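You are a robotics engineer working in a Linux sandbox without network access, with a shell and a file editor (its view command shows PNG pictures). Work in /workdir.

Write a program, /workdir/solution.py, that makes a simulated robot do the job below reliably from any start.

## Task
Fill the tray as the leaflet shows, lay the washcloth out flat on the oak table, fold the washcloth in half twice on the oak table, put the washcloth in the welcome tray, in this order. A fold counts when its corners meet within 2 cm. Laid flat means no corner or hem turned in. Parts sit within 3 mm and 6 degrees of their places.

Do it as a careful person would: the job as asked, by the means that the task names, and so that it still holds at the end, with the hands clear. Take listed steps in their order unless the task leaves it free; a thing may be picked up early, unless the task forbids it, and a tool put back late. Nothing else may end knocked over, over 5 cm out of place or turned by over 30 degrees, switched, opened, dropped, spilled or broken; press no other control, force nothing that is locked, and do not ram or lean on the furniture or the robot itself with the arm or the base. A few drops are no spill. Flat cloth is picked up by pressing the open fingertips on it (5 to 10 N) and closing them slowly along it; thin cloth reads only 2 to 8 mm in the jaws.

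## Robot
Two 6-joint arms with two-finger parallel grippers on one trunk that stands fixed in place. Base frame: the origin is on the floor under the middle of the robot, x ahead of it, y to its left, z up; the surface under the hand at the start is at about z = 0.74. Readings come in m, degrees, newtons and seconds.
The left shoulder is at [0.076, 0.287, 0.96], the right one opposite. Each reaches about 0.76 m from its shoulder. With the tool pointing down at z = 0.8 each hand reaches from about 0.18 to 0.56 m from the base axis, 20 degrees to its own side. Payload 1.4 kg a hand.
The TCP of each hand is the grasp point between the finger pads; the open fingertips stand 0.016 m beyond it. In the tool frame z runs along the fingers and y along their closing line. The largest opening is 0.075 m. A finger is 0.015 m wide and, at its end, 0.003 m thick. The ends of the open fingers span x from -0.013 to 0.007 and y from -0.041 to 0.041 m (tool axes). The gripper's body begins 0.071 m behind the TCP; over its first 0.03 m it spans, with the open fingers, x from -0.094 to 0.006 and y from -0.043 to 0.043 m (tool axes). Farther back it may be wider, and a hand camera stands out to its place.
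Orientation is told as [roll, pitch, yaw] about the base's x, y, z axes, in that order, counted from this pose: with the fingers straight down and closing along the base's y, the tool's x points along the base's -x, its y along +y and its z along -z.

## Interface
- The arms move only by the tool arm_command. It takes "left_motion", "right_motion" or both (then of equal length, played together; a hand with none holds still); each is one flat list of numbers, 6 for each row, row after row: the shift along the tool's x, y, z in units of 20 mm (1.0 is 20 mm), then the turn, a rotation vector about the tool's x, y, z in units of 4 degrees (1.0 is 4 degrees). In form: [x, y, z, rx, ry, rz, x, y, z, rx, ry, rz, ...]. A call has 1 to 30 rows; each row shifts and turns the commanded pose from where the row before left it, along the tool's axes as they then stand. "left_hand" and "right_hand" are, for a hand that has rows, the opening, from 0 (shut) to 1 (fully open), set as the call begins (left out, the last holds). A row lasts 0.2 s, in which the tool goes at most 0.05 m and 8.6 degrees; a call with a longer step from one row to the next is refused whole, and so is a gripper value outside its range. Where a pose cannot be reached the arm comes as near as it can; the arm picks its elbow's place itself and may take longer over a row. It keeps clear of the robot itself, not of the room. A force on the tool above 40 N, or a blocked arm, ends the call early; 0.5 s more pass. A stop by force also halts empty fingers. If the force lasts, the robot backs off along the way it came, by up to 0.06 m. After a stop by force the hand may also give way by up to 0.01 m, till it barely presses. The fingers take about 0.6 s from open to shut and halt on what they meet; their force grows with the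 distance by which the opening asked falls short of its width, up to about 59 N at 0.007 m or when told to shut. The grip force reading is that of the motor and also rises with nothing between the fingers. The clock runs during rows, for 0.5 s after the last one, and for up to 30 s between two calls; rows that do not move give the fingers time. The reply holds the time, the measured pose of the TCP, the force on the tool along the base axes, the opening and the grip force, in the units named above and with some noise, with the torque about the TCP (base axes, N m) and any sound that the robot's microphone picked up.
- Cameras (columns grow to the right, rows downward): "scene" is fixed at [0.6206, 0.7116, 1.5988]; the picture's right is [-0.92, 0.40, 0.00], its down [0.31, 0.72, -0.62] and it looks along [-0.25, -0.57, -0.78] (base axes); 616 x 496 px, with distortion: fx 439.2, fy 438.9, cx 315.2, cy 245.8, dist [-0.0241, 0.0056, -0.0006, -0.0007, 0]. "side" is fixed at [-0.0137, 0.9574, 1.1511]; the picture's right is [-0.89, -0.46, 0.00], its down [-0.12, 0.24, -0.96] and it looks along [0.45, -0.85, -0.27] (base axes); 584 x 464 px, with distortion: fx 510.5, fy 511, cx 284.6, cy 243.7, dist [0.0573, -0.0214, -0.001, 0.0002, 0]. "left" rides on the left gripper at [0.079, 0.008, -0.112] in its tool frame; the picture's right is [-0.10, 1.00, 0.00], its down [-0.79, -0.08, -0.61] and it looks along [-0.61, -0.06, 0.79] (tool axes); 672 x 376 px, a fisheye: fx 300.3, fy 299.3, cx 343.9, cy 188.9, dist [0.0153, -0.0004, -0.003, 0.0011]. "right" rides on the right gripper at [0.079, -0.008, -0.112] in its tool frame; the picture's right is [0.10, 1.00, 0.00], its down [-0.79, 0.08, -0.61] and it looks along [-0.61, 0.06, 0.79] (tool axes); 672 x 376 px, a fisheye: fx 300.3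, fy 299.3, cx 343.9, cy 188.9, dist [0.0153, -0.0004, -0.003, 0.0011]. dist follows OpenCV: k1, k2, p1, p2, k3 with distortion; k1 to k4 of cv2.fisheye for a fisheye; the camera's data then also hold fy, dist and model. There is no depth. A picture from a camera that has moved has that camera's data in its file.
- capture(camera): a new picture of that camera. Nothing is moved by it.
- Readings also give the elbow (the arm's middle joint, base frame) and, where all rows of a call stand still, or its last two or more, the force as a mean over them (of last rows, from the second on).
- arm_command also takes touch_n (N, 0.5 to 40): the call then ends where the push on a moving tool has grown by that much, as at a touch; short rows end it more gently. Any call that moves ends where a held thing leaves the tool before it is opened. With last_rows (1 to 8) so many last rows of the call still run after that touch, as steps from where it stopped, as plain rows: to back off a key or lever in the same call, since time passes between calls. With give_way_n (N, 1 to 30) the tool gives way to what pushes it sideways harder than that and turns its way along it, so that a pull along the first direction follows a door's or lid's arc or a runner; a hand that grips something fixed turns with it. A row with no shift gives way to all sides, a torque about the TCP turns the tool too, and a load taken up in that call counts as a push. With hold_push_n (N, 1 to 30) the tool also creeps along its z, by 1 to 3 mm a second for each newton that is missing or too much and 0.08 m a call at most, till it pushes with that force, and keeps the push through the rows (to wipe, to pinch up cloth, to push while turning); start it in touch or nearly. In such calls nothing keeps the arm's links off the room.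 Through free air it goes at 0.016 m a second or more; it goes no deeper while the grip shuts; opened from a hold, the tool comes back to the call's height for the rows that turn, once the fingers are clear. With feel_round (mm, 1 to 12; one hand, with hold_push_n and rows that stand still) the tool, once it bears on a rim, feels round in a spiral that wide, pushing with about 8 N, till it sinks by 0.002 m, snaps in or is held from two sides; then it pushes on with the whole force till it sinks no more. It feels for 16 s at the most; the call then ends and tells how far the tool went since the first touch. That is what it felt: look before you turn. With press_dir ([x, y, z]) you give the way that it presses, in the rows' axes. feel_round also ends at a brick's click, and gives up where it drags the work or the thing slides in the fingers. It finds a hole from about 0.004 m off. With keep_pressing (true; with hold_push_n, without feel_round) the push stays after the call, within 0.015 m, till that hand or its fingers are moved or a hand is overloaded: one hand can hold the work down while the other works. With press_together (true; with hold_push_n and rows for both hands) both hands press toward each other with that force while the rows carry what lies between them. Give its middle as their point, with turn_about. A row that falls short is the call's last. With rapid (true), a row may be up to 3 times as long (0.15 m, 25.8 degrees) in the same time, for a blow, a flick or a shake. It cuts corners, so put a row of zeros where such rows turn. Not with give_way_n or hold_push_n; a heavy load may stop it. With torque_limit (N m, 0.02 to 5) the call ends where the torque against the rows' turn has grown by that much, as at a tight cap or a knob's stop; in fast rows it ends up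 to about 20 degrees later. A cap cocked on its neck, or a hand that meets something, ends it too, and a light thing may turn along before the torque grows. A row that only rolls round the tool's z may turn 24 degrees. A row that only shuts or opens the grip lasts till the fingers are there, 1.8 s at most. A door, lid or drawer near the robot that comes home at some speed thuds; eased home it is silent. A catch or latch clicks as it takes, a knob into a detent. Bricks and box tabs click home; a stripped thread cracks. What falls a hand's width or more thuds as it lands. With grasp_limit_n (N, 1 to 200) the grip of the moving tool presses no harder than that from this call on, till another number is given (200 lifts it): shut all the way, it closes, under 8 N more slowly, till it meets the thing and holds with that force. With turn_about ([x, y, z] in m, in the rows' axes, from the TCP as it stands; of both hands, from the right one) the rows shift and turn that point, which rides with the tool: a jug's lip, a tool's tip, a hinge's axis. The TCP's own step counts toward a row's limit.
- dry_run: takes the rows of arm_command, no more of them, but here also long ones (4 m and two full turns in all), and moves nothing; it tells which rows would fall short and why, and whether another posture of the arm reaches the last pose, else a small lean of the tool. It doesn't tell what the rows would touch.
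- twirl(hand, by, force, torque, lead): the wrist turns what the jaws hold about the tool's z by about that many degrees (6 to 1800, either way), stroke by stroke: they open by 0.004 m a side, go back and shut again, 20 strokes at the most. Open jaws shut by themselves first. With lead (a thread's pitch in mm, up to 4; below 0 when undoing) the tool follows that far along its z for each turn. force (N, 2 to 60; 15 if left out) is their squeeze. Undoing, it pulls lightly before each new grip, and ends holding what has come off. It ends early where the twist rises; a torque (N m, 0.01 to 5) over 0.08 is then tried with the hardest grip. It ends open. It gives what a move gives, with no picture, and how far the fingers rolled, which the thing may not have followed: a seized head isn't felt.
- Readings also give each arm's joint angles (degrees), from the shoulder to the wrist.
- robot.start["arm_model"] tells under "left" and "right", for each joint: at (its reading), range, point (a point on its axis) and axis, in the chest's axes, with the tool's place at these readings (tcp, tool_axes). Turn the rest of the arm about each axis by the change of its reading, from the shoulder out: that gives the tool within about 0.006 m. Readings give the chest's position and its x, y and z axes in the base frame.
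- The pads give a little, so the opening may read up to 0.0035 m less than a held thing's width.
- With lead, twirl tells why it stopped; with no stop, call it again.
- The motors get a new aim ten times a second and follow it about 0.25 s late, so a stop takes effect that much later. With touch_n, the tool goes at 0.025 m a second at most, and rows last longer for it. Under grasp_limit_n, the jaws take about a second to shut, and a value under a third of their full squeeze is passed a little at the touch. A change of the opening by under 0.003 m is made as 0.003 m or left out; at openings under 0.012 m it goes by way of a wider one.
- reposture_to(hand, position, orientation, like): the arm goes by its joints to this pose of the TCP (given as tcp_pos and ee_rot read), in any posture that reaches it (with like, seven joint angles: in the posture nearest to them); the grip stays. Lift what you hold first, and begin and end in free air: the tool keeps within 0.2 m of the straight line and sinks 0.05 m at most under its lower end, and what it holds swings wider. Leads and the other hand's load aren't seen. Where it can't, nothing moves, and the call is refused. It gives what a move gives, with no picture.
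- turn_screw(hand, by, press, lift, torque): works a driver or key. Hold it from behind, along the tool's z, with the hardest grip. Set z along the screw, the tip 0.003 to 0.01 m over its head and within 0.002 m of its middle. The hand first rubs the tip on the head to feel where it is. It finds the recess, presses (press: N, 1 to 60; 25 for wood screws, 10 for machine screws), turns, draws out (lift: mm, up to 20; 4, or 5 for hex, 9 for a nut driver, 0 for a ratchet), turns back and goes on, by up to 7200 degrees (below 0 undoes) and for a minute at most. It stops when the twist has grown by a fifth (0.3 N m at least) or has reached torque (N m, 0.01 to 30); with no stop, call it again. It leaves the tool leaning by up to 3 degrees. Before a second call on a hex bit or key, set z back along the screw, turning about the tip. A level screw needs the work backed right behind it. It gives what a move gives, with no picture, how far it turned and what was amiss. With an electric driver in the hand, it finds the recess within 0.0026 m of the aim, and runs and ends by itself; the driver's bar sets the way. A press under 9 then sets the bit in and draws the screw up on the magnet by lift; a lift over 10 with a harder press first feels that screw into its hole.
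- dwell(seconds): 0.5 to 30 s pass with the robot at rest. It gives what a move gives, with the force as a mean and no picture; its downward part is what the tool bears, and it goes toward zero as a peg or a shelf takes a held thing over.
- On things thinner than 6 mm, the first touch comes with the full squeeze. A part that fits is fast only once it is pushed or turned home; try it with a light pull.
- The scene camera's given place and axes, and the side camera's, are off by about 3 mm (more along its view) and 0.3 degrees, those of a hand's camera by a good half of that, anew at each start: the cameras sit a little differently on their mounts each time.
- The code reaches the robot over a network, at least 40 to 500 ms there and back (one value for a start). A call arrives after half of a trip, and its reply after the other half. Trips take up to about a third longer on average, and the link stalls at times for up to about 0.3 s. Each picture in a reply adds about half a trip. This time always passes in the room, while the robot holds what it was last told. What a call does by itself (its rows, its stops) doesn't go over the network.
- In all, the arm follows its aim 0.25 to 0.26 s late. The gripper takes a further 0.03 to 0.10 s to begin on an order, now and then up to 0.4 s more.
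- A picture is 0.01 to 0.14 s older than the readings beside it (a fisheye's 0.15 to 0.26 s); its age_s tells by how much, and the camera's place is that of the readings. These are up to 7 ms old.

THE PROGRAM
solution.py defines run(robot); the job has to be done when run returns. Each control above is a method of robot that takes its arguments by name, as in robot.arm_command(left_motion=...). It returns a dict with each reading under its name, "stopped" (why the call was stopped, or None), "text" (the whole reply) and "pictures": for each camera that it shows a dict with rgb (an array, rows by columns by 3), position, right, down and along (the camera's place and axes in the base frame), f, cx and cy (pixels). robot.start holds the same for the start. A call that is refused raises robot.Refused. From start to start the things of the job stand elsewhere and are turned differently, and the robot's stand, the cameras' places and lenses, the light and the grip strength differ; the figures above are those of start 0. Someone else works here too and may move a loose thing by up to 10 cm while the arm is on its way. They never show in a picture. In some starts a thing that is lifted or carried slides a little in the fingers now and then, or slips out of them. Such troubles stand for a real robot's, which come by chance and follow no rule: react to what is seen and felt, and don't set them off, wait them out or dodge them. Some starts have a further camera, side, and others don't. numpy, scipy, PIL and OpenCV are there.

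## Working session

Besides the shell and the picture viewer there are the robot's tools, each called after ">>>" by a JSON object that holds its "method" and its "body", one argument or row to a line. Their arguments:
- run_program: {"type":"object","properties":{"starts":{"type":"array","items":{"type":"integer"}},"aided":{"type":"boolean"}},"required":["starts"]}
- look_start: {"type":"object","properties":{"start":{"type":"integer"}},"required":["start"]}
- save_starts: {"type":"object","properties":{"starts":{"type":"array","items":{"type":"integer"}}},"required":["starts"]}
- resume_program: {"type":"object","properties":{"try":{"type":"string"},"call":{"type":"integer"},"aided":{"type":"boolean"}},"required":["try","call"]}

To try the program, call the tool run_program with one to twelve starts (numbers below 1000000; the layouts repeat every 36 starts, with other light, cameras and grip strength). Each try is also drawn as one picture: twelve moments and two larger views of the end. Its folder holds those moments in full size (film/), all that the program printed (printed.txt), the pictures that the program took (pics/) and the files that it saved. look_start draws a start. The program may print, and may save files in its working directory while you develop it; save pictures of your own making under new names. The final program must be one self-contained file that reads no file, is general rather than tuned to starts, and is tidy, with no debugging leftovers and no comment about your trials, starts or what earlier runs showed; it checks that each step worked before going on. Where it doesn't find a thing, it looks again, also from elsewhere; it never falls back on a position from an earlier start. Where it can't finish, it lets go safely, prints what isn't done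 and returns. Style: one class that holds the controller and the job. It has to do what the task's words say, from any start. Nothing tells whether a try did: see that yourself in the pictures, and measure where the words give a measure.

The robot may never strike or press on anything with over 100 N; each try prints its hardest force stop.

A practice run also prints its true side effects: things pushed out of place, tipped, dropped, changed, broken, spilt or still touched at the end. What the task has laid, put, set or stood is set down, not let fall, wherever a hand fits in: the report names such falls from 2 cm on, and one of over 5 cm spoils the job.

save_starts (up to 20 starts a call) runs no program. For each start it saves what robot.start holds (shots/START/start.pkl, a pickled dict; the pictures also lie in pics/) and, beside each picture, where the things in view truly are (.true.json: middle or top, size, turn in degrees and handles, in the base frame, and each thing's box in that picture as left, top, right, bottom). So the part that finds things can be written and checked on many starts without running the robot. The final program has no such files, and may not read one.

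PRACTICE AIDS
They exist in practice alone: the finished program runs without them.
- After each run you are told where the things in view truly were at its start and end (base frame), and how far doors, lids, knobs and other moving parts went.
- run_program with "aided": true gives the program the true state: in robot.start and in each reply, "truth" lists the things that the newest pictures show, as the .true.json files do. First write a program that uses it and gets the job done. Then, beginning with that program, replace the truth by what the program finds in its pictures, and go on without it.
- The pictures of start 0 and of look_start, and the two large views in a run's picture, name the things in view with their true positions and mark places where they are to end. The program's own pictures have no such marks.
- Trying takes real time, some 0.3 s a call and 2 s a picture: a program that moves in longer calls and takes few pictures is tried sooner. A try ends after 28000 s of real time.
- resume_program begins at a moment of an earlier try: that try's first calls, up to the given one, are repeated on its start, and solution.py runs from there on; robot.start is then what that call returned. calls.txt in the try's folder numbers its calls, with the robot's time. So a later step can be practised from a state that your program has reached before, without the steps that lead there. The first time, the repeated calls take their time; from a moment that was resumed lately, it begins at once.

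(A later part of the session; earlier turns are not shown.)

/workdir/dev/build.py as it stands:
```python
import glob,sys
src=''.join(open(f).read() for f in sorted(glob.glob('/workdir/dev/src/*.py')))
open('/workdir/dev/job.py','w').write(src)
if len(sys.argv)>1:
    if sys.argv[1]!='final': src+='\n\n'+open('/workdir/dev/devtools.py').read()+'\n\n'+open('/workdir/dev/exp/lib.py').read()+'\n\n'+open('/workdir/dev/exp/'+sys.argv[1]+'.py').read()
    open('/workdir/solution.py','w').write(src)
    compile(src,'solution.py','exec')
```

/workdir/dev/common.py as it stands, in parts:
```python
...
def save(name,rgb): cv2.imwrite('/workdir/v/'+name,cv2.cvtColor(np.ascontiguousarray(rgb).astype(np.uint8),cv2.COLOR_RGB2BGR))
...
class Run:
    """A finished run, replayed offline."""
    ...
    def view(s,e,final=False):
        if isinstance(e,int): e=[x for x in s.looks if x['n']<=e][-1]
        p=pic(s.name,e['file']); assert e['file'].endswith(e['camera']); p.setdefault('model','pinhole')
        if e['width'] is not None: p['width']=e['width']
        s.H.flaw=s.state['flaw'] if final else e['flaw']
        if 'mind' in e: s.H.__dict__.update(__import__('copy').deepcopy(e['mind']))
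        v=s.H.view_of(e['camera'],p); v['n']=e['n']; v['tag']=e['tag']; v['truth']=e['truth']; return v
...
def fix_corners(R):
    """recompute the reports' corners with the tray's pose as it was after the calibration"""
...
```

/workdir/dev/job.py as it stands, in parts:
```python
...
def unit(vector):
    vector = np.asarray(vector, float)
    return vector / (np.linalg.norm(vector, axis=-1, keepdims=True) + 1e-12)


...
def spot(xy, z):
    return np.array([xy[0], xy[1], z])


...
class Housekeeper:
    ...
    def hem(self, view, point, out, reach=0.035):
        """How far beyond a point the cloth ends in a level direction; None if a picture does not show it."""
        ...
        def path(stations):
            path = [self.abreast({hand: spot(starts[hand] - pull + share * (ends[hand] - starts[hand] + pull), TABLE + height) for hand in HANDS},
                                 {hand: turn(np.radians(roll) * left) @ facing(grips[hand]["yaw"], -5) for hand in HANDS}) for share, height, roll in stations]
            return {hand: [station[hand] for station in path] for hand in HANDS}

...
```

```bash
cd /workdir/dev; cat src/i_job.py; sed -n 350,372p src/h_cloth.py; diff src_ctx14a/h_cloth.py src/h_cloth.py | grep '^<' | head -120
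```

```text
    # ------------------------------------------------------------------ the job

    def see_block(self):
        """The flower block as it now stands; None if it is nowhere to be seen."""
        if "block" in self.things:
            view = self.observe(HANDS, self.patch(self.middle("block"), 0.05), 0.25, 20)
            if view and self.track(view, "block"):
                return self.things["block"]
        with contextlib.suppress(RuntimeError):
            self.search("block")
        return self.things.get("block")

    def move_block(self, places, axes):
        """See to it that the flower block stands on one of these spots, turned as given."""
        for _ in range(self.patience // 2 if len(places) else 0):
            block = self.see_block()
            if block is None:
                break
            turned = min((block["axes"] @ turn(k * np.pi / 2 * UP) for k in range(4)), key=lambda option: size(twist(option @ axes.T)))
            self.note("block", block["place"], turned)
            self.say("block", (block["place"] - places[size(places - block["place"]).argmin()]) * 1000, np.degrees(twist(turned @ axes.T)[2]))
            if size(places - block["place"]).min() < 0.025 and size(twist(turned @ axes.T)) < np.radians(15):
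                return
            plan = self.plan("block", [(place, axes, 0) for place in places])
            if plan is None:
                break
            with self.attempt(self.recover):
                if self.take(plan):
                    self.set_down(plan)
        raise RuntimeError("the flower block is not where it should be")

    def set_block_aside(self):
        """Take the flower block to a free spot by the tray, having noted where it belongs."""
        self.home = self.home or self.things["block"]
        spots = self.tray_points([[0.21, 0.04, 0], [0.21, -0.04, 0], [0.1, -0.165, 0], [0, -0.165, 0], [-0.1, -0.165, 0]])
        self.move_block(spots[self.gap(spots, ["block"]) > 0.045], self.home["axes"])

    def unblock(self, name):
        """Set the flower block aside, once only, if it stands close by a part; False if it does not."""
        if self.home or not self.see_block() or size((self.middle("block") - self.middle(name))[:2]) > 0.09:
            return False
        self.set_block_aside()
        return True

    def clear_site(self):
        """Note where the flower block stands, and set it aside if the cloth needs its place."""
        block = self.see_block()
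        self.home = self.home or block
        if block and block["place"][0] - self.site[0] < CLOTH / 2 + 0.033 and abs(block["place"][1] - self.site[1]) < CLOTH / 2 + 0.06:
            self.set_block_aside()

    def tidy_up(self):
        """Put the flower block back, see that the tray is still filled, and take the hands away."""
        try:
            if self.home:
                self.move_block(self.home["place"][None], self.home["axes"])
        finally:
            self.check_tray()
            for hand in HANDS:
                self.park(hand)

    def work(self):
        """Do the steps in their order; after one that fails, let go and tell what is left."""
        steps = [("filling the tray", self.fill_tray), ("making room for the washcloth", self.clear_site),
                 ("flattening and folding the washcloth", self.fold_twice), ("putting it in the tray", self.stow), ("tidying up", self.tidy_up)]
        for k, (_, step) in enumerate(steps):
            try:
                step()
            except RuntimeError as trouble:
                with contextlib.suppress(RuntimeError):
                    self.recover() if self.load or k < 2 else self.abandon_cloth()
                print(f"Stopped, as {trouble}. Not done:", ", ".join(name for name, _ in steps[k:]))
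                return
        print("The tray is filled and holds the folded washcloth.")


def run(robot):
    Housekeeper(robot).work()
        for k in np.argsort(ranks)[:120:10]:
            point = outline[k] + 0.03 * unit(outline.mean(0) - outline[k])
            if self.drag(point, heading(shift), [spot(point + share * shift, self.floor(point + share * shift) + rise)
                                                 for share, rise in ((0, 0.03), (0.3, 0.025), (0.7, 0.02), (1, 0.012))]):
                return

    def uncover(self, name):
        """Draw the cloth off a part that was last seen at its edge, or aside if a part is nowhere to be seen."""
        if self.clues or name in self.things and self.tray_local(self.middle(name))[1] < TRAY_HALF[1]:
            return
        outline = self.see_cloth(self.patch(self.site, 0.17))
        if name in self.things:
            gaps = size(outline[:, None, :2] - np.array(self.things[name]["posts"])[:, :2]).min(1)
            self.say("uncover", name, gaps.min())
            if gaps.min() < 0.012:
                self.nudge(outline, 0.07 * unit(spot(outline.mean(0) - self.middle(name), 0)), abs(gaps - 0.035))
        else:
            shift = spot(self.site + [0, 0.06 * np.sign(self.site[1] - outline[:, 1].mean()), 0] - outline.mean(0), 0)
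            self.say("uncover", name, shift)
            self.nudge(outline, shift, -outline @ shift)

    def tumble(self, outline):
        """Lift the cloth by its rightmost corner, so that it hangs open, and lay it down with its lowest corner on the right."""
<         try:
<             for hand, pose in poses.items():
<                 self.busy.add(hand)
<         finally:
<             self.busy.clear()
<         rests = {hand: self.joints_for(hand, *pose) for hand, pose in poses.items()}
<         self.play({hand: q + np.outer((0, 0.5, 1, 1), self.bearing(hand, q, -force * UP) - q) for hand, q in rests.items()})
<     def pinch(self, grips, height=0.002, force=8):
<         """Press the open fingertips on the cloth, shut them and lift a little."""
<             ends = {hand: self.by_tips(hand, place + TIP * tool[:, 2] + sweep, tool) for hand, (place, tool) in zip(hands, map(self.goal, hands))}
<         left, right = (place + TIP * tool[:, 2] for place, tool in map(pose, HANDS))
<         return size(left - right)
<         ends = {hand: ends[hand] - spare / 2 * out[hand] + 0.007 * left for hand in HANDS}
<         """Fold the right end of the once folded cloth onto its left end."""
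<         hand, hem, inset = "left", middle + depth * ahead + 0.006 * UP, 0.021 * left - 0.05 * ahead
<         grip = next((grip for grip in self.pinches(hand, hem - length * left + inset, heading(left), 0.042) if abs(grip["yaw"]) < 90), None)
<         found = self.corner(self.hover({hand: grip}, 0.042)[hand], hem - length * left, ahead, -left, 0.02)
<         start = grip["point"] = found + inset
<         self.pinch({hand: grip}, 0.003)
<         if self.width(hand) < 0.004:
<         target, flap = hem + (length - 0.012) * left + 0.01 * UP, np.interp(self.width(hand), (0.004, 0.007), (0.018, 0.028))
<         def path(stations):
<             end = target - 0.041 * ahead - flap * left
<             return {hand: [self.by_tips(hand, spot(start + share * (end - start), TABLE + height), turn(-np.radians(roll) * ahead) @ grip["tool"])
<                            for share, height, roll in stations]}
< 
<         self.haul(path(((0.1, 0.045, 0), (0.3, 0.085, 9), (0.5, 0.1, 18), (0.7, 0.085, 32))), 0.02)
<         found = self.corner(self.look(hand), target, ahead, left)
<         self.spy.log[-1].update(found=found)
<         target = target if found is None else found
<         self.haul(path(((0.85, 0.062, 45), (0.94, 0.036, 45))), 0.015)
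<         self.peek(spot(target - 0.075 * ahead - 0.12 * left, TABLE))
<         self.haul(path(((1, 0.033, 45), (1, 0.024, 45))), 0.01)
```

```bash
cd /workdir/dev; awk '/def fold_across/,/def layers/' src_ctx14a/h_cloth.py; cat exp/refold.py; cat exp/lib.py | head -120; cat devtools.py | head -120
```

```text
    def fold_across(self, outline):
        """Fold the right end of the once folded cloth onto its left end."""
        middle, ahead, left, depth, length = self.box(outline)
        hand, hem, inset = "left", middle + depth * ahead + 0.006 * UP, 0.021 * left - 0.05 * ahead
        grip = next((grip for grip in self.pinches(hand, hem - length * left + inset, heading(left), 0.042) if abs(grip["yaw"]) < 90), None)
        if not grip:
            raise RuntimeError("the washcloth's end is out of reach")
        found = self.corner(self.hover({hand: grip}, 0.042)[hand], hem - length * left, ahead, -left, 0.02)
        if found is None:
            raise RuntimeError("the washcloth's end is not where it was")
        start = grip["point"] = found + inset
        self.pinch({hand: grip}, 0.003)
        self.report("pinched")
        if self.width(hand) < 0.004:
            raise RuntimeError("the fingers have not caught both layers of the washcloth")
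        target, flap = hem + (length - 0.012) * left + 0.01 * UP, np.interp(self.width(hand), (0.004, 0.007), (0.018, 0.028))

        def path(stations):
            end = target - 0.041 * ahead - flap * left
            return {hand: [self.by_tips(hand, spot(start + share * (end - start), TABLE + height), turn(-np.radians(roll) * ahead) @ grip["tool"])
                           for share, height, roll in stations]}

        self.haul(path(((0.1, 0.045, 0), (0.3, 0.085, 9), (0.5, 0.1, 18), (0.7, 0.085, 32))), 0.02)
        found = self.corner(self.look(hand), target, ahead, left)
        self.spy.log[-1].update(found=found)
        target = target if found is None else found
        self.haul(path(((0.85, 0.062, 45), (0.94, 0.036, 45))), 0.015)
        self.peek(spot(target - 0.075 * ahead - 0.12 * left, TABLE))
        self.haul(path(((1, 0.033, 45), (1, 0.024, 45))), 0.01)
        self.report("over")
        self.let_go([hand], 0.035, 0.02 * left + 0.02 * UP)

    def layers(self, outline):
def experiment(H):
    H.tag = "cal"
    H.patience = 6
    views = H.get_bearings()
    H.find_site(views)
    del views
    H.say("edge", H.edge, H.edge - H.tray[0], H.site)
    for k in range(2):
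        H.fold_twice()
        print("folded", spread_of(H)[-1], "t", round(H.now["t"]), end=" ")
    H.stow()
def spread_of(H):
    C = H.corners()[:, :2]
    return (np.sort(size(C[:, None] - C)[np.triu_indices(4, 1)]) * 1000).round().astype(int)
import pickle, time, traceback, copy
NAMES = {'yellow flask': 'monoi flask', 'pink flask': 'lotion flask', 'blue flask': 'bath salts flask', 'vase': 'bud vase', 'flower': 'tiare flower', 'soap': 'guest soap', 'block': 'flower block'}
HALF = {'vase': .024, 'flower': .0335, 'soap': .012, 'block': .014}


def view_truth(H, name):
    T = H.spy.log[-1].get("truth") or {}
    if NAMES[name] in T and "welcome tray" in H.spy.truth:
        t = H.spy.truth["welcome tray"]
        return H.tray_points((np.array(T[NAMES[name]]["centre"]) - spot(t["centre"], TABLE)) @ turn([0, 0, np.radians(t["yaw"] + 90)]))



RESUME = None


class Spy:
    """Development only: logs every call."""

    def __init__(self, robot):
        self.inner, self.start, self.log, self.calls = robot, robot.start, [], 0
        self.truth = {}
        self.note(robot.start)

    def note(self, reply):
        fresh = {t["name"] + (" top" if "top" in t else ""): t for t in reply.get("truth") or []}
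        self.truth.update(fresh)
        return fresh

    def __getattr__(self, name):
        def call(**args):
            self.calls += 1
            try:
                reply = getattr(self.inner, name)(**args)
            except Exception as error:
                self.log.append(dict(n=self.calls, kind=name, args=args, error=str(error)))
                raise
            self.log.append(dict(n=self.calls, kind=name, args=args, truth=self.note(reply),
                                 reply={k: v for k, v in reply.items() if k not in ("pictures", "truth", "arm_model")}))
            return reply
        call.__name__ = name
        return self.inner.Refused if name == "Refused" else call


class Dev(Housekeeper):
    def __init__(self, robot):
        spy = Spy(robot)
        self.spy, self.tag = spy, ""
        self.notes = open("notes.txt", "w")
        self.first_truth = robot.start.get("truth")
        super().__init__(spy)

    def say(self, *what):
        text = " ".join(np.array2string(w, precision=4, suppress_small=True, max_line_width=200) if isinstance(w, np.ndarray)
                        else f"{w:.4g}" if isinstance(w, float) else str(w) for w in what)
        print(f"[{self.spy.calls} t={self.now['t']:.0f}]", text, file=self.notes, flush=True)

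    def look(self, camera):
        view = super().look(camera)
        self.spy.log[-1].update(tag=self.tag, flaw={h: f.copy() for h, f in self.flaw.items()}, width=view.get("width"),
                                tray=None if self.tray is None else np.array(self.tray), camera=camera, mind=self.mind())
        view["n"] = self.spy.calls
        return view

    def mind(self):
        return copy.deepcopy({k: v for k, v in self.__dict__.items() if k in ("things", "seated", "load", "busy", "tray", "site", "edge")})

    def take(self, plan):
        self.tag = "take " + plan["name"]
        return super().take(plan)

    def insert(self, plan):
        self.tag = "seat " + plan["name"]
        return super().insert(plan)

    def set_down(self, plan, **k):
        self.tag = "lay " + plan["name"]
        return super().set_down(plan, **k)

    def flatten(self):
        self.tag = "flatten"
        return super().flatten()

    def survey(self):
        self.tag = "survey"
        super().survey()
        self.say("missing", [n for n in PARTS if n not in self.things])

    def stow(self):
        print("folded", spread_of(self)[-1], "t", round(self.now["t"]), end=" ")
        self.tag = "stow"
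        super().stow()
        print("stowed", spread_of(self)[-1], end=" ")

    def clear_site(self):
        self.look("scene")
        print("parts", *[self.true_offset(n).astype(int) for n in ORDER], "t", round(self.now["t"]), end=" ")
        self.tag = "clear"
        return super().clear_site()

    def tidy_up(self):
        self.tag = "tidy"
        return super().tidy_up()

    def fold_over(self, *a):
        self.tag = "fold1"
        return super().fold_over(*a)

    def fold_across(self, *a):
        self.tag = "fold2"
        return super().fold_across(*a)

    def true_offset(self, name):
        """truth: centre of a part from its seat, mm, and tilt"""
        T = self.spy.truth
        if NAMES[name] not in T: return None
        t = T["welcome tray"]
        c = (np.array(T[NAMES[name]]["centre"]) - spot(t["centre"], TABLE)) @ turn([0, 0, np.radians(t["yaw"] + 90)])
        return np.r_[(c - PARTS[name]["seat"] - HALF.get(name, .039) * UP) * 1000, T[NAMES[name]]["tilt"]].round()
```

```bash
cd /workdir; cut -c1-170 runs/051_start0/notes.txt | head -150
```

```text
[26 t=65] edge 0.166 -0.2021 [0.3835 0.1111 0.74  ]
[32 t=79] seen inf open 0.38 area 0.3623 [[378, 241, 3], [403, 140, 3], [417, -7, 14], [247, 190, 3]]
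[32 t=79] hems 1.8/1.8 4.0/3.5 5.1/3.2 6.0/3.6 6.4/6.6 7.5/3.9
[32 t=79] spread -1 [250. 186. -37. -45.] [415.  -8. 136.  45.]
[37 t=94] tip again True [0.6551 1.2045 2.    ]
[37 t=94] tip again True [-3.0459  5.8082  2.    ]
[41 t=107] pinched [4.8, 4.0]
[44 t=114] taut 0.2367
[56 t=141] seen 0.03534 open 0.9 area 0.881 [[527, 248, 7], [512, -48, 3], [237, -20, 30], [244, 255, 3]]
[61 t=152] TROUBLE the hands cannot get down to the washcloth
[72 t=178] seen 0.04377 open 0.92 area 0.879 [[527, 248, 7], [513, -48, 3], [250, -36, 5], [244, 255, 3]]
[81 t=198] smooth True
[90 t=220] seen 0.02322 open 0.96 area 0.9385 [[541, 253, 7], [525, -44, 3], [249, -36, 4], [243, 256, 3]]
[90 t=220] hems 0.9/5.7 1.0/0.3 1.2/4.1 1.9/3.3 9.1/1.7 9.3/1.2
[90 t=220] spread -1 [249. 253. -43. -45.] [252. -36.  48.  45.]
[94 t=229] tip again True [-0.7166  0.1236  2.    ]
[94 t=229] tip again True [-0.804   0.5264  2.    ]
[98 t=238] pinched [4.0, 4.0]
[102 t=246] taut 0.2618
[115 t=279] seen 0.02226 open 0.97 area 0.925 [[521, 266, 7], [523, -32, 3], [240, -26, 5], [230, 261, 3]]
[121 t=293] press more {'left': 2.3, 'right': -0.7999999999999998}
[125 t=301] smooth True
[132 t=319] seen 0.009907 open 1 area 0.9768 [[520, 266, 7], [523, -30, 3], [230, -32, 5], [224, 264, 3]]
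[140 t=341] pinched [4.8, 4.8]
[141 t=341] pinched open 0.94 area  [[505, 272, 7], [514, -27, 3], [244, -28, 10], [230, 265, 18]]
[146 t=349] bottom layer left [0, 2]
[147 t=349] bottom layer right [-1, 2]
[148 t=349] short open 0.51 area  [[504, 270, 7], [509, -29, 3], [457, -15, 23], [453, 276, 27]]
[150 t=352] over open 0.51 area  [[505, 270, 6], [510, -28, 3], [470, -12, 7], [467, 280, 14]]
[159 t=375] fold1 [152.2759 311.9231] 1 open 0.51 area 0.483 [[506, 269, 6], [503, -29, 3], [495, -16, 10], [503, 279, 18]]
[169 t=410] pinched [4.4]
[170 t=410] pinched open 0.48 area  [[508, 261, 6], [489, -34, 3], [493, -7, 16], [506, 272, 17]]
[170 t=410] TROUBLE the fingers have not caught both layers of the washcloth
[182 t=429] fold2 [146.142  301.1028] 1 open 0.5 area 0.4714 [[508, 261, 6], [502, -32, 3], [498, -23, 9], [506, 272, 17]]
[192 t=460] pinched [4.0]
[193 t=460] pinched open 0.47 area  [[511, 255, 6], [488, -32, 3], [496, -7, 19], [511, 255, 16]]
[193 t=460] TROUBLE the fingers have not caught both layers of the washcloth
[205 t=480] fold2 [146.1562 294.1254] 1 open 0.49 area 0.4609 [[511, 255, 6], [503, -35, 3], [497, -34, 9], [511, 255, 16]]
[215 t=513] pinched [3.6]
[216 t=513] pinched open 0.47 area  [[513, 247, 6], [505, -26, 15], [495, -16, 20], [513, 244, 16]]
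[216 t=513] TROUBLE the fingers have not caught both layers of the washcloth
[228 t=533] fold2 [148.4377 300.0547] 1 open 0.49 area 0.4755 [[513, 247, 6], [512, -35, 3], [501, -41, 10], [513, 244, 16]]
[234 t=548] seen 0.1562 open 0.49 area 0.4799 [[513, 247, 6], [512, -35, 3], [501, -41, 10], [513, 244, 16]]
[234 t=548] hems 1.2/0.1 1.8/3.5 5.0/99.0 5.1/99.0 5.5/4.4 5.9/1.2
[234 t=548] tumble [ 0.4904 -0.024   0.744 ]
[241 t=571] pinched [6.8]
[250 t=591] seen inf open 0.32 area 0.2973 [[356, 42, 10], [420, 303, 12], [408, 341, 16], [358, 86, 15]]
[250 t=591] hems 3.5/4.2 5.1/4.2 5.1/1.6 10.7/2.6
[250 t=591] tumble [0.3436 0.0656 0.744 ]
[256 t=603] pinched [4.4]
[265 t=622] seen inf open 0.29 area 0.2652 [[359, 379, 8], [346, 286, 3], [277, 113, 3], [413, 245, 3]]
[265 t=622] hems 2.9/1.8 4.0/7.1 4.0/0.7 6.4/4.9 7.2/6.7 8.3/7.6
[265 t=622] spread -1 [ 359.  379. -102.  -30.] [261. 114.  31.  45.]
[269 t=631] tip again True [ 2.4231 -1.3135  2.    ]
[269 t=631] tip again True [5.0113 6.3595 2.    ]
[273 t=641] pinched [4.0, 10.0]
[275 t=646] taut 0.2287
[288 t=683] seen inf open 0.45 area 0.4315 [[258, 264, 14], [435, 58, 3], [264, -18, 3], [474, 63, 3]]
[288 t=683] hems 1.2/5.1 3.8/0.7 4.2/7.0 10.5/2.6 11.1/5.2 13.2/99.0
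[288 t=683] spread 1 [254. 266.  90.  30.] [470.  62.  -1. -45.]
[292 t=690] tip again True [ 4.3618 -2.443   2.    ]
[292 t=690] tip again True [-0.2965 -0.2799  2.    ]
[296 t=699] pinched [3.6, 4.4]
[299 t=706] taut 0.2477
[310 t=739] seen inf open 0.53 area 0.5143 [[515, 249, 22], [506, -2, 4], [283, -25, 53], [527, -37, 4]]
[310 t=739] hems 2.4/4.3 4.3/3.7 6.4/1.2 12.2/4.8 12.4/1.7 16.2/5.8
[310 t=739] spread 1 [520. 261.  53.  45.] [525. -38. -32. -30.]
[314 t=746] tip again True [-1.2765 -6.4917  2.    ]
[314 t=746] tip again True [1.1295 3.9835 2.    ]
[318 t=755] pinched [3.6, 4.0]
[321 t=762] taut 0.2481
[332 t=792] seen 0.02428 open 0.94 area 0.9183 [[531, 237, 11], [244, 242, 10], [245, -54, 3], [532, -38, 6]]
[338 t=805] press more {'left': 2.2, 'right': -1.5}
[342 t=812] smooth True
[349 t=830] seen 0.01304 open 0.99 area 0.9663 [[531, 241, 4], [234, 241, 10], [232, -56, 3], [529, -46, 5]]
[357 t=847] pinched [3.6, 3.6]
[358 t=847] pinched open 0.95 area  [[518, 244, 3], [247, 242, 15], [245, -52, 12], [515, -54, 5]]
[363 t=854] bottom layer left [1, 3]
[364 t=854] bottom layer right [1, 6]
[365 t=854] short open 0.5 area  [[511, 243, 4], [469, 251, 23], [456, -40, 23], [509, -55, 6]]
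[367 t=857] over open 0.5 area  [[518, 242, 4], [483, 254, 15], [475, -41, 11], [508, -55, 3]]
[375 t=880] fold1 [146.6806 306.6682] 1 open 0.52 area 0.4908 [[518, 242, 4], [517, 251, 13], [509, -43, 14], [508, -56, 3]]
[384 t=905] pinched [4.0]
[385 t=905] pinched open 0.5 area  [[521, 232, 3], [521, 241, 12], [508, -33, 21], [507, -62, 4]]
[385 t=905] TROUBLE the fingers have not caught both layers of the washcloth
[396 t=923] fold2 [148.2684 300.0652] 1 open 0.51 area 0.4857 [[521, 232, 3], [521, 241, 11], [511, -42, 14], [510, -58, 6]]
```

```bash
cd /workdir/dev; cat t96.py; cat t97.py; cat common.py; cat fs2.py; sed -n 120,200p devtools.py
```

```text
import sys
from common import *
import job as jb
rows=[]
print('shift, slack first..last held, after | FR-FL y, NR-FL, NL-FL | held resid, after resid | FR z')
for d in sorted(sum([glob.glob(f'/workdir/runs/{a}_*') for a in sys.argv[1].split(',')],[])):
    R=Run(os.path.basename(d)); H=R.H; L=R.log; fix_corners(R)
    reps=[e for e in L if 'report' in e and e['report']!='short']
    for k,e in enumerate(reps):
        if e['tag']=='fold2' and e['report']=='pinched' and k+2<len(reps) and reps[k+1]['report']=='over':
            F=reps[k-1]['corners']; o=np.argsort(F[:,1]); o=np.r_[o[:2][np.argsort(F[o[:2],2])],o[2:][np.argsort(F[o[2:],2])]]
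            F=F[o]; le=jb.unit(jb.spot(F[2]-F[0],0)); M=np.array([np.cross(le,jb.UP),le,jb.UP])*1000
            P,O,E=(reps[k+i]['corners'][o] for i in range(3))
            W=[x for x in L if e['n']<x['n']<reps[k+2]['n'] and 'watch' in x]; s=[2000*x['bulge']+3 for x in W]
            shift=(M@(O[2]-F[2]))[1]; fr,nr,nl=((M@(E[i]-E[2]))[1] for i in (0,1,3))
            mid=(fr+nr-nl)/2
            r=[shift,s[0],s[-2],s[-1],fr,nr,nl,mid,mid+s[-2]+2*shift,mid+s[-1]+2*shift,(E[0,2]-.74)*1000]
            rows.append(r); print(f"{R.name:>12} {W[0]['n']:4d}",' '.join('%4.0f'%x for x in r))
A=np.array(rows); print(A.mean(0).round(1),A.std(0).round(1))
import sys
from common import *
import job as jb
ims=[]
for a in sys.argv[1:]:
    name,n=a.split(':'); R=Run(name); H=R.H; fix_corners(R); n=int(n)
    b=[e for e in R.log if e.get('watch')=='before' and e['n']<n][-1]
    af=[e for e in R.log if e.get('watch')=='after' and e['n']>n][0]
    W=[e for e in R.log if e.get('watch')=='held' and b['n']<e['n']<af['n']]
    c=b['line']+.06*b['left']-[.03,0,0]
    for e in (b,W[0],W[-1],af):
        v=R.view(e['n']); im=ortho(H,v,c,.12,.00075,.749)
        cv2.circle(im,opix(b['line'],c,.12,.00075),3,(255,255,0),1)
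        T=e['truth'].get('washcloth')
        for p in ([] if T is None else R.to_own(T['own_corners'])):
            g=H.on_level(v,H.project(v,p[None]),.749)[0]; cv2.circle(im,opix(g,c,.12,.00075),3,(255,0,0),1)
        ims.append(label(im,f"{name[4:]} {e['n']} {((v['place']-b['line'])*1000).round()}"))
save('a.png',grid(ims,4))
import pickle, json, numpy as np, cv2, glob, os
def start(i): return pickle.load(open(f'/workdir/shots/{i}/start.pkl','rb'))
def truth(i):
    d={}
    for f in sorted(glob.glob(f'/workdir/shots/{i}/pics/*.true.json')):
        for t in json.load(open(f))['things']:
            k=t['name']+(' top' if 'top' in t else '')
            d.setdefault(k,t)
    return d
def save(name,rgb): cv2.imwrite('/workdir/v/'+name,cv2.cvtColor(np.ascontiguousarray(rgb).astype(np.uint8),cv2.COLOR_RGB2BGR))
def grid(ims,cols):
    h=max(i.shape[0] for i in ims); w=max(i.shape[1] for i in ims)
    rows=(len(ims)+cols-1)//cols
    g=np.zeros((rows*h,cols*w,3),np.uint8)
    for k,i in enumerate(ims):
        if i.ndim==2: i=np.dstack([i]*3)
        g[k//cols*h:k//cols*h+i.shape[0],k%cols*w:k%cols*w+i.shape[1]]=i
    return g
def label(im,s,p=(4,16)):
    im=np.ascontiguousarray(im).copy()
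    cv2.putText(im,str(s),p,cv2.FONT_HERSHEY_SIMPLEX,0.55,(0,0,0),3);cv2.putText(im,str(s),p,cv2.FONT_HERSHEY_SIMPLEX,0.55,(255,255,0),1);return im
def pic(run,name):
    b=f'/workdir/runs/{run}/pics/{name}'
    d=json.load(open(b+'.json'))
    for k in ('position','right','down','along','dist'): d[k]=np.array(d[k],float)
    d['rgb']=cv2.cvtColor(cv2.imread(b+'.png'),cv2.COLOR_BGR2RGB)
    return d
def picnames(run,cam=''):
    return sorted(os.path.basename(f)[:-4] for f in glob.glob(f'/workdir/runs/{run}/pics/*{cam}.png'))
class Fake:
    def __init__(s,st): s.start=st
def job(i):
    import job as jb
    return jb.Housekeeper(Fake(start(i)))
np.set_printoptions(linewidth=200,suppress=True,precision=3)
class Run:
    """A finished run, replayed offline."""
    def __init__(s,name):
        import job as jb
        if not os.path.isdir(f'/workdir/runs/{name}'): name=os.path.basename(sorted(glob.glob(f'/workdir/runs/{name}*'))[-1])
        s.name=name; d=pickle.load(open(f'/workdir/runs/{name}/log.pkl','rb')); s.log=d['log']; s.state=d['state']
        s.H=jb.Housekeeper(Fake(d['start'])); s.H.__dict__.update({k:v for k,v in d['state'].items() if k in ('flaw','tray','things','sightings','arm','mount','backdrop')})
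        caps=[e for e in s.log if e['kind']=='capture']
        names=sorted(picnames(name),key=lambda n:int(n.split('_')[0]))
        for e,n in zip(caps[::-1],names[::-1]): e['file']=n
        s.looks=[e for e in caps if 'camera' in e]
        T=[t for t in d['start'].get('truth') or [] if t['name']=='welcome tray' and 'top' in t]
        s.true_tray=np.array(T[0]['top'][:2])+[.047,0] if T else None
    def own(s,p,tray=None):
        if s.true_tray is None: s.true_tray=np.array(truth(int(s.name.split('start')[1].split('_')[0])%36)['welcome tray top']['top'][:2])+[.047,0]
        return s.H.tray_points(np.array(p,float)-[*s.true_tray,.74],tray)
    def view(s,e,final=False):
        if isinstance(e,int): e=[x for x in s.looks if x['n']<=e][-1]
        p=pic(s.name,e['file']); assert e['file'].endswith(e['camera']); p.setdefault('model','pinhole')
        if e['width'] is not None: p['width']=e['width']
        s.H.flaw=s.state['flaw'] if final else e['flaw']
        if 'mind' in e: s.H.__dict__.update(__import__('copy').deepcopy(e['mind']))
        v=s.H.view_of(e['camera'],p); v['n']=e['n']; v['tag']=e['tag']; v['truth']=e['truth']; return v
    def views(s,f=lambda e:True,final=False): return [s.view(e,final) for e in s.looks if f(e)]
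def mark(H,v,pts,col=(255,255,0),im=None,r=3,k=1):
    im=v['rgb'].copy() if im is None else im
    for p in H.project(v,np.array(pts,float).reshape(-1,3)): cv2.circle(im,(int((p[0]+.5)*k),int((p[1]+.5)*k)),r,col,1)
    return im
def ortho(H,v,c,half,cell,z=0.742):
    g=H.level_grid((c[0]-half,c[1]-half),(c[0]+half-1e-9,c[1]+half-1e-9),z,cell)[::-1,::-1]
    px=H.project(v,g); im=H.sample(v['rgb'],px)*np.where(H.sample(v['free'],px)>.99,1,.3)[...,None]
    return np.ascontiguousarray(im.clip(0,255).astype(np.uint8))
def opix(p,c,half,cell): return (int((c[1]+half-p[1])/cell),int((c[0]+half-p[0])/cell))
def fix_corners(R):
    """recompute the reports' corners with the tray's pose as it was after the calibration"""
    import job as jb
    last=[e for e in R.looks if e['flaw'] is not None and all(np.allclose(e['flaw'][h],R.state['flaw'][h]) for h in e['flaw'])][0]
    tray=[e['truth']['welcome tray'] for e in R.log if e['n']<=last['n'] and 'welcome tray' in (e.get('truth') or {})][-1]
    R.to_own=lambda p:R.H.tray_points((np.array(p)-jb.spot(tray['centre'],.74))@jb.turn([0,0,np.radians(tray['yaw']+90)]),last['tray'])
    for e in R.log:
        T=e.get('truth') or {}
        if 'report' in e and 'washcloth' in T: e['corners']=R.to_own(T['washcloth']['own_corners'])
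import sys
from common import *
import job as jb
rows=[]
f=lambda v:'%3.0f %3.0f'%tuple(v[:2]); g=lambda v:'%3.0f %3.0f %2.0f'%tuple(v)
print('   NR-FR | tip-FR(flat) | held FR-tip  NR-tip w | found-FL | over tip-FL roll pitch | final FR-tip NR-tip | FL moved | FR-FL NR-FL NL-FL')
for d in sorted(sum([glob.glob(f'/workdir/runs/{a}_*') for a in sys.argv[1].split(',')],[])):
    if not os.path.exists(d+'/log.pkl'): continue
    R=Run(os.path.basename(d)); H=R.H; L=R.log; fix_corners(R)
    reps=[e for e in L if 'report' in e and e['report']!='short']
    def tip(n,h='left'):
        e=[e for e in L if e['n']<n and 'pose' in e][-1]; p,Rr=e['pose'][h]; return p+.016*Rr[:,2],Rr,e['reply'][h+'_gripper_width']
    for k,e in enumerate(reps):
        if e['tag']=='fold2' and e['report']=='pinched' and k+2<len(reps) and reps[k+1]['report']=='over':
            F=reps[k-1]['corners']; o=np.argsort(F[:,1]); o=np.r_[o[:2][np.argsort(F[o[:2],2])],o[2:][np.argsort(F[o[2:],2])]]
            F=F[o]; le=jb.unit(jb.spot(F[2]-F[0],0)); M=np.array([np.cross(le,jb.UP),le,jb.UP])*1000
            P,O,E=(reps[k+i]['corners'][o] for i in range(3))
            fo=[x['found'] for x in L if e['n']<x['n']<reps[k+1]['n'] and 'found' in x][0]
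            t0=tip(e['n']-1)[0]; t1,_,w=tip(e['n']); t2,R2,w2=tip(reps[k+1]['n'])
            r=[M@x for x in (F[1]-F[0],t0-F[0],P[0]-t1,P[1]-t1,fo-O[2] if fo is not None else np.full(3,np.nan),t2-O[2],E[0]-t2,E[1]-t2,E[2]-O[2],E[0]-E[2],E[1]-E[2],E[3]-E[2])]
            rows.append(r)
            print(f"{R.name.split('start')[1]:>3}",f(r[0]),'|',g(r[1]),'|',g(r[2]),g(r[3]),'%.1f'%(w*1000),'|',f(r[4]),'|',g(r[5]),'%3.0f %3.0f'%tuple(np.degrees(np.arcsin(R2[1::-1,2]))),'|',f(r[6]),f(r[7]),'|',f(r[8]),'|',f(r[9]),',',f(r[10]),',',f(r[11]))
A=np.array(rows)
for nm,fn in (('mean',np.nanmean),('sd',np.nanstd)): print(nm,' | '.join(f(x) for x in fn(A,0)))

    def sink(self, hand, depth):
        before = self.true_offset(self.load["name"]) if self.load and self.tag[:4] == "seat" else None
        super().sink(hand, depth)
        if before is not None: self.say("   true", before, "->", self.true_offset(self.load["name"]))

    def search(self, name):
        self.tag = "search " + name
        self.say("search", name)
        return super().search(name)

    def track(self, view, name, *a):
        was = self.things[name]["place"]
        ok = super().track(view, name, *a)
        t = view_truth(self, name)
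        self.say("  track", name, ok, ((self.things[name]["place"] - was) * 1000).round(1), "err", None if t is None else ((self.things[name]["place"] + self.things[name]["axes"][:, 2] * HALF.get(name, 0.039) - t) * 1000).round(1))
        return ok

    def check_load(self, *views):
        was = dict(self.load)
        ok = super().check_load(*views)
        self.say("  load", len(views), ((self.load["place"] - was["place"]) * 1000).round(1), np.degrees(twist(self.load["axes"] @ was["axes"].T)).round(1), "w", self.width(was["hand"]) * 1000, "" if ok else "POOR")
        return ok

    def play(self, tracks, grip=None, **options):
        mind, first = self.mind(), len(self.spy.log)
        result = super().play(tracks, grip, **options)
        self.spy.log[first].update(mind=mind)
        self.spy.log[-1].update(tag=self.tag, aim=dict(self.aim), pose={h: self.pose(h) for h in HANDS})
        return result

    def own(self, p):
        t, tray = self.frames
        return self.tray_points((np.array(p, float) - spot(t["centre"], TABLE)) @ turn([0, 0, np.radians(t["yaw"] + 90)]), tray)

    def get_bearings(self):
        views = super().get_bearings()
        self.frames = self.spy.truth["welcome tray"], self.tray.copy()
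        return views

    def corners(self, camera="scene"):
        self.look(camera)
        return self.own(self.spy.truth["washcloth"]["own_corners"])

    def report(self, what, outline=None, *more):
        C = self.corners()
        if outline is not None:
            self.spy.log[-1].update(outline=outline, cloth_views=[v["n"] for v in self.cloth_views])
        self.spy.log[-1].update(report=what, corners=C)
        self.say(what, *more, "open", self.spy.truth["washcloth"]["lies_open"], "area", "" if outline is None else enclosed(outline) / CLOTH ** 2,
                 ((C - [0, 0, TABLE]) * 1000).round().astype(int).tolist())

    def state(self, hand, what=""):
        p, R = self.pose(hand)
        self.say(what, hand, "pos", p, "aim-read", (self.aim[hand][0] - self.reading(hand)[0]) * 1000, "F", np.array(self.now[hand + "_ft_force"]),
                 "w", self.width(hand) * 1000, "gf", self.now[hand + "_grip_force"], self.now["stopped"])

    def dump(self):
        state = {k: v for k, v in self.__dict__.items() if k not in ("robot", "spy", "notes", "now")}
        pickle.dump(dict(log=self.spy.log, state=state, start={k: v for k, v in self.spy.start.items()}), open("log.pkl", "wb"))
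        print("cpu", round(time.process_time()), "MB", __import__("resource").getrusage(0).ru_maxrss // 1024, "t", self.now["t"], "calls", self.spy.calls)

    def restore(self, run, call):
        old = pickle.load(open(f"/workdir/runs/{run}/log.pkl", "rb"))
        self.spy.start = old["start"]
        self.spy.truth = {}
        for key in ("arm", "mount", "flaw", "tray", "sightings", "first_truth", "oak", "backdrop", "frames"):
            if key in old["state"]:
                setattr(self, key, old["state"][key])
        self.__dict__.update([e for e in old["log"] if e["n"] <= call + 1 and "mind" in e][-1]["mind"] if "oak" in old["state"] else {})
        self.aim = dict([e for e in old["log"] if e["n"] <= call and "aim" in e][-1]["aim"])
        self.spy.log = [dict(e, kind="old " + e["kind"]) for e in old["log"] if e["n"] <= call]


def run(robot):
    if RESUME:
        first, now = pickle.load(open(f"/workdir/runs/{RESUME[0]}/log.pkl", "rb"))["start"], robot.start

        class Shim:
            start = first
```

```bash
cd /workdir/dev; python3 build.py >/dev/null; cat > t98.py <<'E'
import sys
from common import *
import job as jb
rows=[]
for d in sorted(sum([glob.glob(f'/workdir/runs/{a}_*') for a in sys.argv[1].split(',')],[])):
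    R=Run(os.path.basename(d)); H=R.H; L=R.log; fix_corners(R)
    reps=[e for e in L if 'report' in e and e['report']!='short']
    for k,e in enumerate(reps):
        if e['tag']=='fold2' and e['report']=='pinched' and k+2<len(reps) and reps[k+1]['report']=='over':
            F=reps[k-1]['corners']; o=np.argsort(F[:,1]); o=np.r_[o[:2][np.argsort(F[o[:2],2])],o[2:][np.argsort(F[o[2:],2])]]
            F=F[o]; le=jb.unit(jb.spot(F[2]-F[0],0)); M=np.array([np.cross(le,jb.UP),le,jb.UP])*1000
            P,O,E=(reps[k+i]['corners'][o] for i in range(3))
            b=[x for x in L if x.get('watch')=='before' and x['n']<e['n']][-1]
            W=[x for x in L if e['n']<x['n']<reps[k+2]['n'] and 'watch' in x]
            line,left,ln=b['line'],b['left'],b['length']; ah=np.cross(left,jb.UP)
            vb,vh,va=(R.view(x['n']) for x in (b,W[-2],W[-1]))
            def hm(v,x,y,s,z=0,r=.035):
                h=H.hem(v,line+x*ah+y*left+z*jb.UP,s*left,r); return np.nan if h is None else 1000*(y+s*h)
            fr,nr,nl=((M@(E[i]-E[2]))[1] for i in (0,1,3)); mid=(fr+nr-nl)/2
            Lb=hm(vb,.025,ln,1)-hm(vb,.025,-ln,-1)
            trueL=(M@(F[2]-F[0]))[1]
            shift=(M@(O[2]-F[2]))[1]
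            r=[Lb,trueL,(M@(F[3]-F[2]))[1],(M@(F[1]-F[0]))[1],hm(vb,.025,ln,1),hm(vh,.025,ln,1),shift]+[hm(vh,x,0,-1) for x in (.025,0,-.05)]+[hm(va,x,0,-1) for x in (.025,0,-.05)]+[hm(va,.025,ln,1),fr,nr,nl,mid,(E[0,2]-.74)*1000]
            rows.append(r); print(f"{R.name[9:]:>3} {W[0]['n']:4d}",' '.join('%4.0f'%x for x in r))
A=np.array(rows); np.save('/tmp/t98.npy',A)
E
echo "          Lb trueL sL  sR  leftB leftH shift foldH(25,0,-50) foldA(25,0,-50) leftA fr nr nl mid z"; python3 t98.py 051
```

```text
          Lb trueL sL  sR  leftB leftH shift foldH(25,0,-50) foldA(25,0,-50) leftA fr nr nl mid z
  1  143  302  297    4    8  152  151  -16    6    7   11    4    5   10  163   31   39    4   33   12
  1  446  301  291   10   11  150  145   -3    3    4    5    2    3    5  165   19   32    0   26   19
 16  158  302  293    8   10  154  163   -7    1    2    5    2    3    6  171   16   35    7   22   21
 16  606  300  290    6    3  152  151   -5    5    6    5    5    6    5  166   20   30    3   23   15
 17  218  308  296   11   12  157  177   -3    6    8   15    7   10   17  185   21   32    6   24   21
 19  201  296  293   -2    6  149  142   -9    2    2    4    1    2    4  162   21   30   -1   26   14
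 19  389  299  298    2   12  147  128   -1    1    1    0    1    1    0  165    1   16    2    7   23
  2  115  294  296   12   19  152  158   -8   -6   -5   -5   -4   -4   -5  158   17   15   12   10   20
  2  432  283  272    6    4  147  160   21    6    6   12   17   17   22  nan  -35    1    2  -18   13
 22  273  301  299   -0   14  149  154    8    3    0   -6    4    1   -5  154  -11    4   -1   -3   23
 22  471  301  297    2    9  153  152   -4    7    7    8    6    7    8  171   -9   17    2    3   23
  9  286  302  297   10   11  145  153  -11   -7   -5  nan   -6   -5  nan  161   29   38    8   30   22
```

```bash
cd /workdir/dev; ls ../runs | cut -d_ -f1 | sort | uniq -c | tail -12 | tr '\n' ' '; cat t95.py; python3 t95.py 047,048,049,050 2>&1 | tail -50
```

```text
     12 039       1 040       3 041      12 042       4 043       6 045       6 046       2 047       6 048      12 049       1 050      12 051 import sys
from common import *
import job as jb
rows=[]
f=lambda v:'%3.0f %3.0f'%tuple(v[:2])
print('    FL: pinch moves, haul moves | tip-FR flat (pressed, shut) | flap by D | w | final FR-tip | tip-FL over | FR-FL')
for d in sorted(sum([glob.glob(f'/workdir/runs/{a}_*') for a in sys.argv[1].split(',')],[])):
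    if not os.path.exists(d+'/log.pkl'): continue
    R=Run(os.path.basename(d)); H=R.H; L=R.log; fix_corners(R)
    reps=[e for e in L if 'report' in e and e['report']!='short']
    def tip(n,h='left'):
        e=[e for e in L if e['n']<n and 'pose' in e][-1]; p,Rr=e['pose'][h]; return p+.016*Rr[:,2],Rr,e['reply'][h+'_gripper_width']
    for k,e in enumerate(reps):
        if e['tag']=='fold2' and e['report']=='pinched' and k+2<len(reps) and reps[k+1]['report']=='over':
            F=reps[k-1]['corners']; o=np.argsort(F[:,1]); o=np.r_[o[:2][np.argsort(F[o[:2],2])],o[2:][np.argsort(F[o[2:],2])]]
            F=F[o]; le=jb.unit(jb.spot(F[2]-F[0],0)); M=np.array([np.cross(le,jb.UP),le,jb.UP])*1000
            P,O,E=(reps[k+i]['corners'][o] for i in range(3))
            t00=tip(e['n']-2)[0]; t0=tip(e['n']-1)[0]; t1,_,w=tip(e['n']); t2,R2,w2=tip(reps[k+1]['n'])
            flap=(M@(F[2]-F[0]))[1]-(M@(P[2]-t1))[1]
            r=np.r_[(M@(P[2]-F[2]))[:2],(M@(O[2]-P[2]))[:2],(M@(t00-F[0]))[1],(M@(t0-F[0]))[1],flap,w*1000,(M@(E[0]-t2))[1],(M@(t2-O[2]))[1],(M@(E[0]-E[2]))[:2]]
            if abs(r[-1])<60: rows.append(r); print(f"{R.name:>12}",' '.join('%4.0f'%x for x in r))
A=np.array(rows); print(A.mean(0).round(1),A.std(0).round(1)); print(np.corrcoef(A.T)[8].round(2))
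    FL: pinch moves, haul moves | tip-FR flat (pressed, shut) | flap by D | w | final FR-tip | tip-FL over | FR-FL
Traceback (most recent call last):
  File "/workdir/dev/t95.py", line 9, in <module>
    R=Run(os.path.basename(d)); H=R.H; L=R.log; fix_corners(R)
                                                ~~~~~~~~~~~^^^
  File "/workdir/dev/common.py", line 72, in fix_corners
    last=[e for e in R.looks if e['flaw'] is not None and all(np.allclose(e['flaw'][h],R.state['flaw'][h]) for h in e['flaw'])][0]
         ~~~~~~~~~~~~~~~~~~~~~~~~~~~~~~~~~~~~~~~~~~~~~~~~~~~~~~~~~~~~~~~~~~~~~~~~~~~~~~~~~~~~~~~~~~~~~~~~~~~~~~~~~~~~~~~~~~~~~~^^^
IndexError: list index out of range
```

```bash
cd /workdir/dev; python3 t95.py 045,046,048,049 2>&1 | tail -50
```

```text
    FL: pinch moves, haul moves | tip-FR flat (pressed, shut) | flap by D | w | final FR-tip | tip-FL over | FR-FL
  049_start0    4  -14    0    0   29   30   43    8   37  -20   20   16
  049_start1    1   -6   -4    5   18   23   28    7   22  -33   13  -13
 049_start11    3   -9   -1    4   21   26   33    5   24  -27    1   -3
 049_start12    3   -7   -0    1   20   26   31    6   21  -25    0   -4
 049_start13    1   -8    0    0   21   28   35    8   19  -21   10   -3
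 049_start14    2  -13    1    0   23   27   39    6   24  -17   -2    6
 049_start15    1  -13    0    0   21   25   35    8   25  -28   -3   -4
 049_start16   -0   -6    0    1   21   30   32    6   26  -20  -13    5
  049_start2    1   -6    0    1   17   28   30    8   28  -28  -13   -0
  049_start7    2   -6   -0    1   17   28   31    7   24  -30  -11   -6
  049_start9    3   -6    0    0   32   36   41    7   22  -17   -6    4
[  2.   -8.6  -0.4   1.2  21.8  27.9  34.3   7.   24.6 -24.2  -0.4  -0.1] [ 1.2  3.1  1.2  1.7  4.5  3.2  4.6  1.   4.4  5.1 10.2  7.4]
[ 0.45 -0.52  0.17 -0.19  0.26  0.13  0.41  0.31  1.    0.07  0.24  0.68]
```

```bash
cd /workdir/dev; python3 fs2.py 049; grep -n "def peek" -A14 devtools.py src_ctx14a/*.py exp/lib.py | head -40
```

```text
   NR-FR | tip-FR(flat) | held FR-tip  NR-tip w | found-FL | over tip-FL roll pitch | final FR-tip NR-tip | FL moved | FR-FL NR-FL NL-FL
  0  -4   5 | -49  30  1 |  39 -24 -13  38 -20  9 8.4 |   9   1 | -34 -20 25 -43   9 |  53  37  47  51 |   0   0 |  20  16 ,  13  31 ,  10   1
  1   5  -1 | -40  23  1 |  34  -7  5  37  -7 21 7.4 |  15  -3 | -26 -33  8 -38  27 |  43  22  46  38 |   4   3 |  13 -13 ,  16   3 ,  -0  -2
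 11  12   9 | -20  26 -3 |  14 -13 -6  36  -1 17 5.0 |  16  -4 | -18 -27 23 -39  26 |  19  24  29  34 |   0   0 |   1  -3 ,  11   7 ,  23   2
 12  -1   8 | -45  26  1 |  33 -23 -8  41  -6 20 6.2 |  -7   0 | -49 -25 20 -45   2 |  49  21  45  30 |   0   0 |   0  -4 ,  -3   5 ,  -2   3
 13  -2   5 | -46  28 -4 |  28 -29 -1  36 -22 17 8.4 |   6   5 | -36 -21 16 -41  18 |  46  19  45  32 |   0   1 |  10  -3 ,   9  10 ,   3   4
 14  13  11 | -37  27  1 |  19 -20 -3  40 -15  3 6.3 |   2   8 | -38 -17 20 -44   5 |  36  24  44  37 |  -0   1 |  -2   6 ,   6  19 ,   2   8
 15   6  10 | -28  25  4 |  16 -20 -2  31 -15 14 7.5 |  -5   2 | -43 -28 22 -34  31 |  40  25  42  33 |   0   1 |  -3  -4 ,  -1   4 ,   0   4
 16   9  17 | -34  30  1 |  16 -22 -1  32 -23  2 6.1 |  -5   7 | -43 -20 19 -36  29 |  30  26  39  33 |   0   0 | -13   5 ,  -4  13 ,  -3   9
  2   5   8 | -35  28 -1 |  25 -17  9  35  -9 23 7.7 |  -7   3 | -48 -28 14 -32  35 |  35  28  38  37 |   0   0 | -13  -0 , -11   9 ,  -1   6
  7   5   8 | -28  28  1 |  25 -11 -4  28 -17 12 7.4 |  -1   2 | -36 -30 20 -37  31 |  25  24  29  38 |   0   0 | -11  -6 ,  -7   8 ,   3   3
  9  16  17 | -33  36  2 |  12 -34 -12  42 -24 -3 6.7 |  -0  10 | -43 -17 26 -39  23 |  37  22  49  31 |   0   0 |  -6   4 ,   7  14 ,   1  11
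mean   6   9 | -36  28 |  24 -20 |  36 -14 |   2   3 | -38 -24 |  38  25 |  41  36 |   0   1 |  -0  -0 |   3  11 |   3   4
sd   6   5 |   8   3 |   9   7 |   4   7 |   8   4 |   9   5 |  10   4 |   7   5 |   1   1 |  10   7 |   8   8 |   7   4
```

```bash
cd /workdir/dev; cat > t99.py <<'E'
from common import *
R=Run('049_start12'); L=R.log
k=[i for i,e in enumerate(L) if e.get('tag')=='fold2']
for e in L[k[0]:k[-1]+1]: print(e['n'],e['kind'],e.get('camera'),e.get('report'),'found' in e, None if 'pose' not in e else (e['pose']['left'][0]*1000).round())
E
python3 t99.py; grep -rn "peek" --include=*.py . | head -5
```

```text
338 arm_command None None False [447.  33. 865.]
339 capture left None False None
340 arm_command None None False [450.  29. 774.]
341 arm_command None None False [450.  30. 761.]
342 arm_command None None False [449.  36. 760.]
343 arm_command None None False [449.  34. 769.]
344 capture scene pinched False None
345 arm_command None None False [472. 209. 838.]
346 capture left None True None
347 arm_command None None False [468. 272. 786.]
348 capture left None False None
349 arm_command None None False [468. 272. 787.]
350 capture right None False None
351 arm_command None None False [469. 272. 786.]
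352 arm_command None None False [469. 287. 776.]
353 capture scene over False None
354 arm_command None None False [470. 287. 776.]
355 arm_command None None False [470. 306. 871.]
356 arm_command None None False [464. 273. 945.]
357 capture left None False None
358 arm_command None None False [493. 153. 962.]
359 capture left None False None
360 capture scene fold2 False None
361 capture scene None False None
./t90.py:8:        if 'peek' in e:
./t90.py:12:            ims.append(label(im,f"{name} {e['n']} {e['peek']}"))
./t91.py:7:    pk=[e for e in R.looks if e.get('peek')=='right']
./src_ctx14a/h_cloth.py:491:        self.peek(spot(target - 0.075 * ahead - 0.12 * left, TABLE))
./t93.py:16:            pk=[x['n'] for x in R.looks if x.get('peek')=='right' and x['n']<e['n']][-1:]
```

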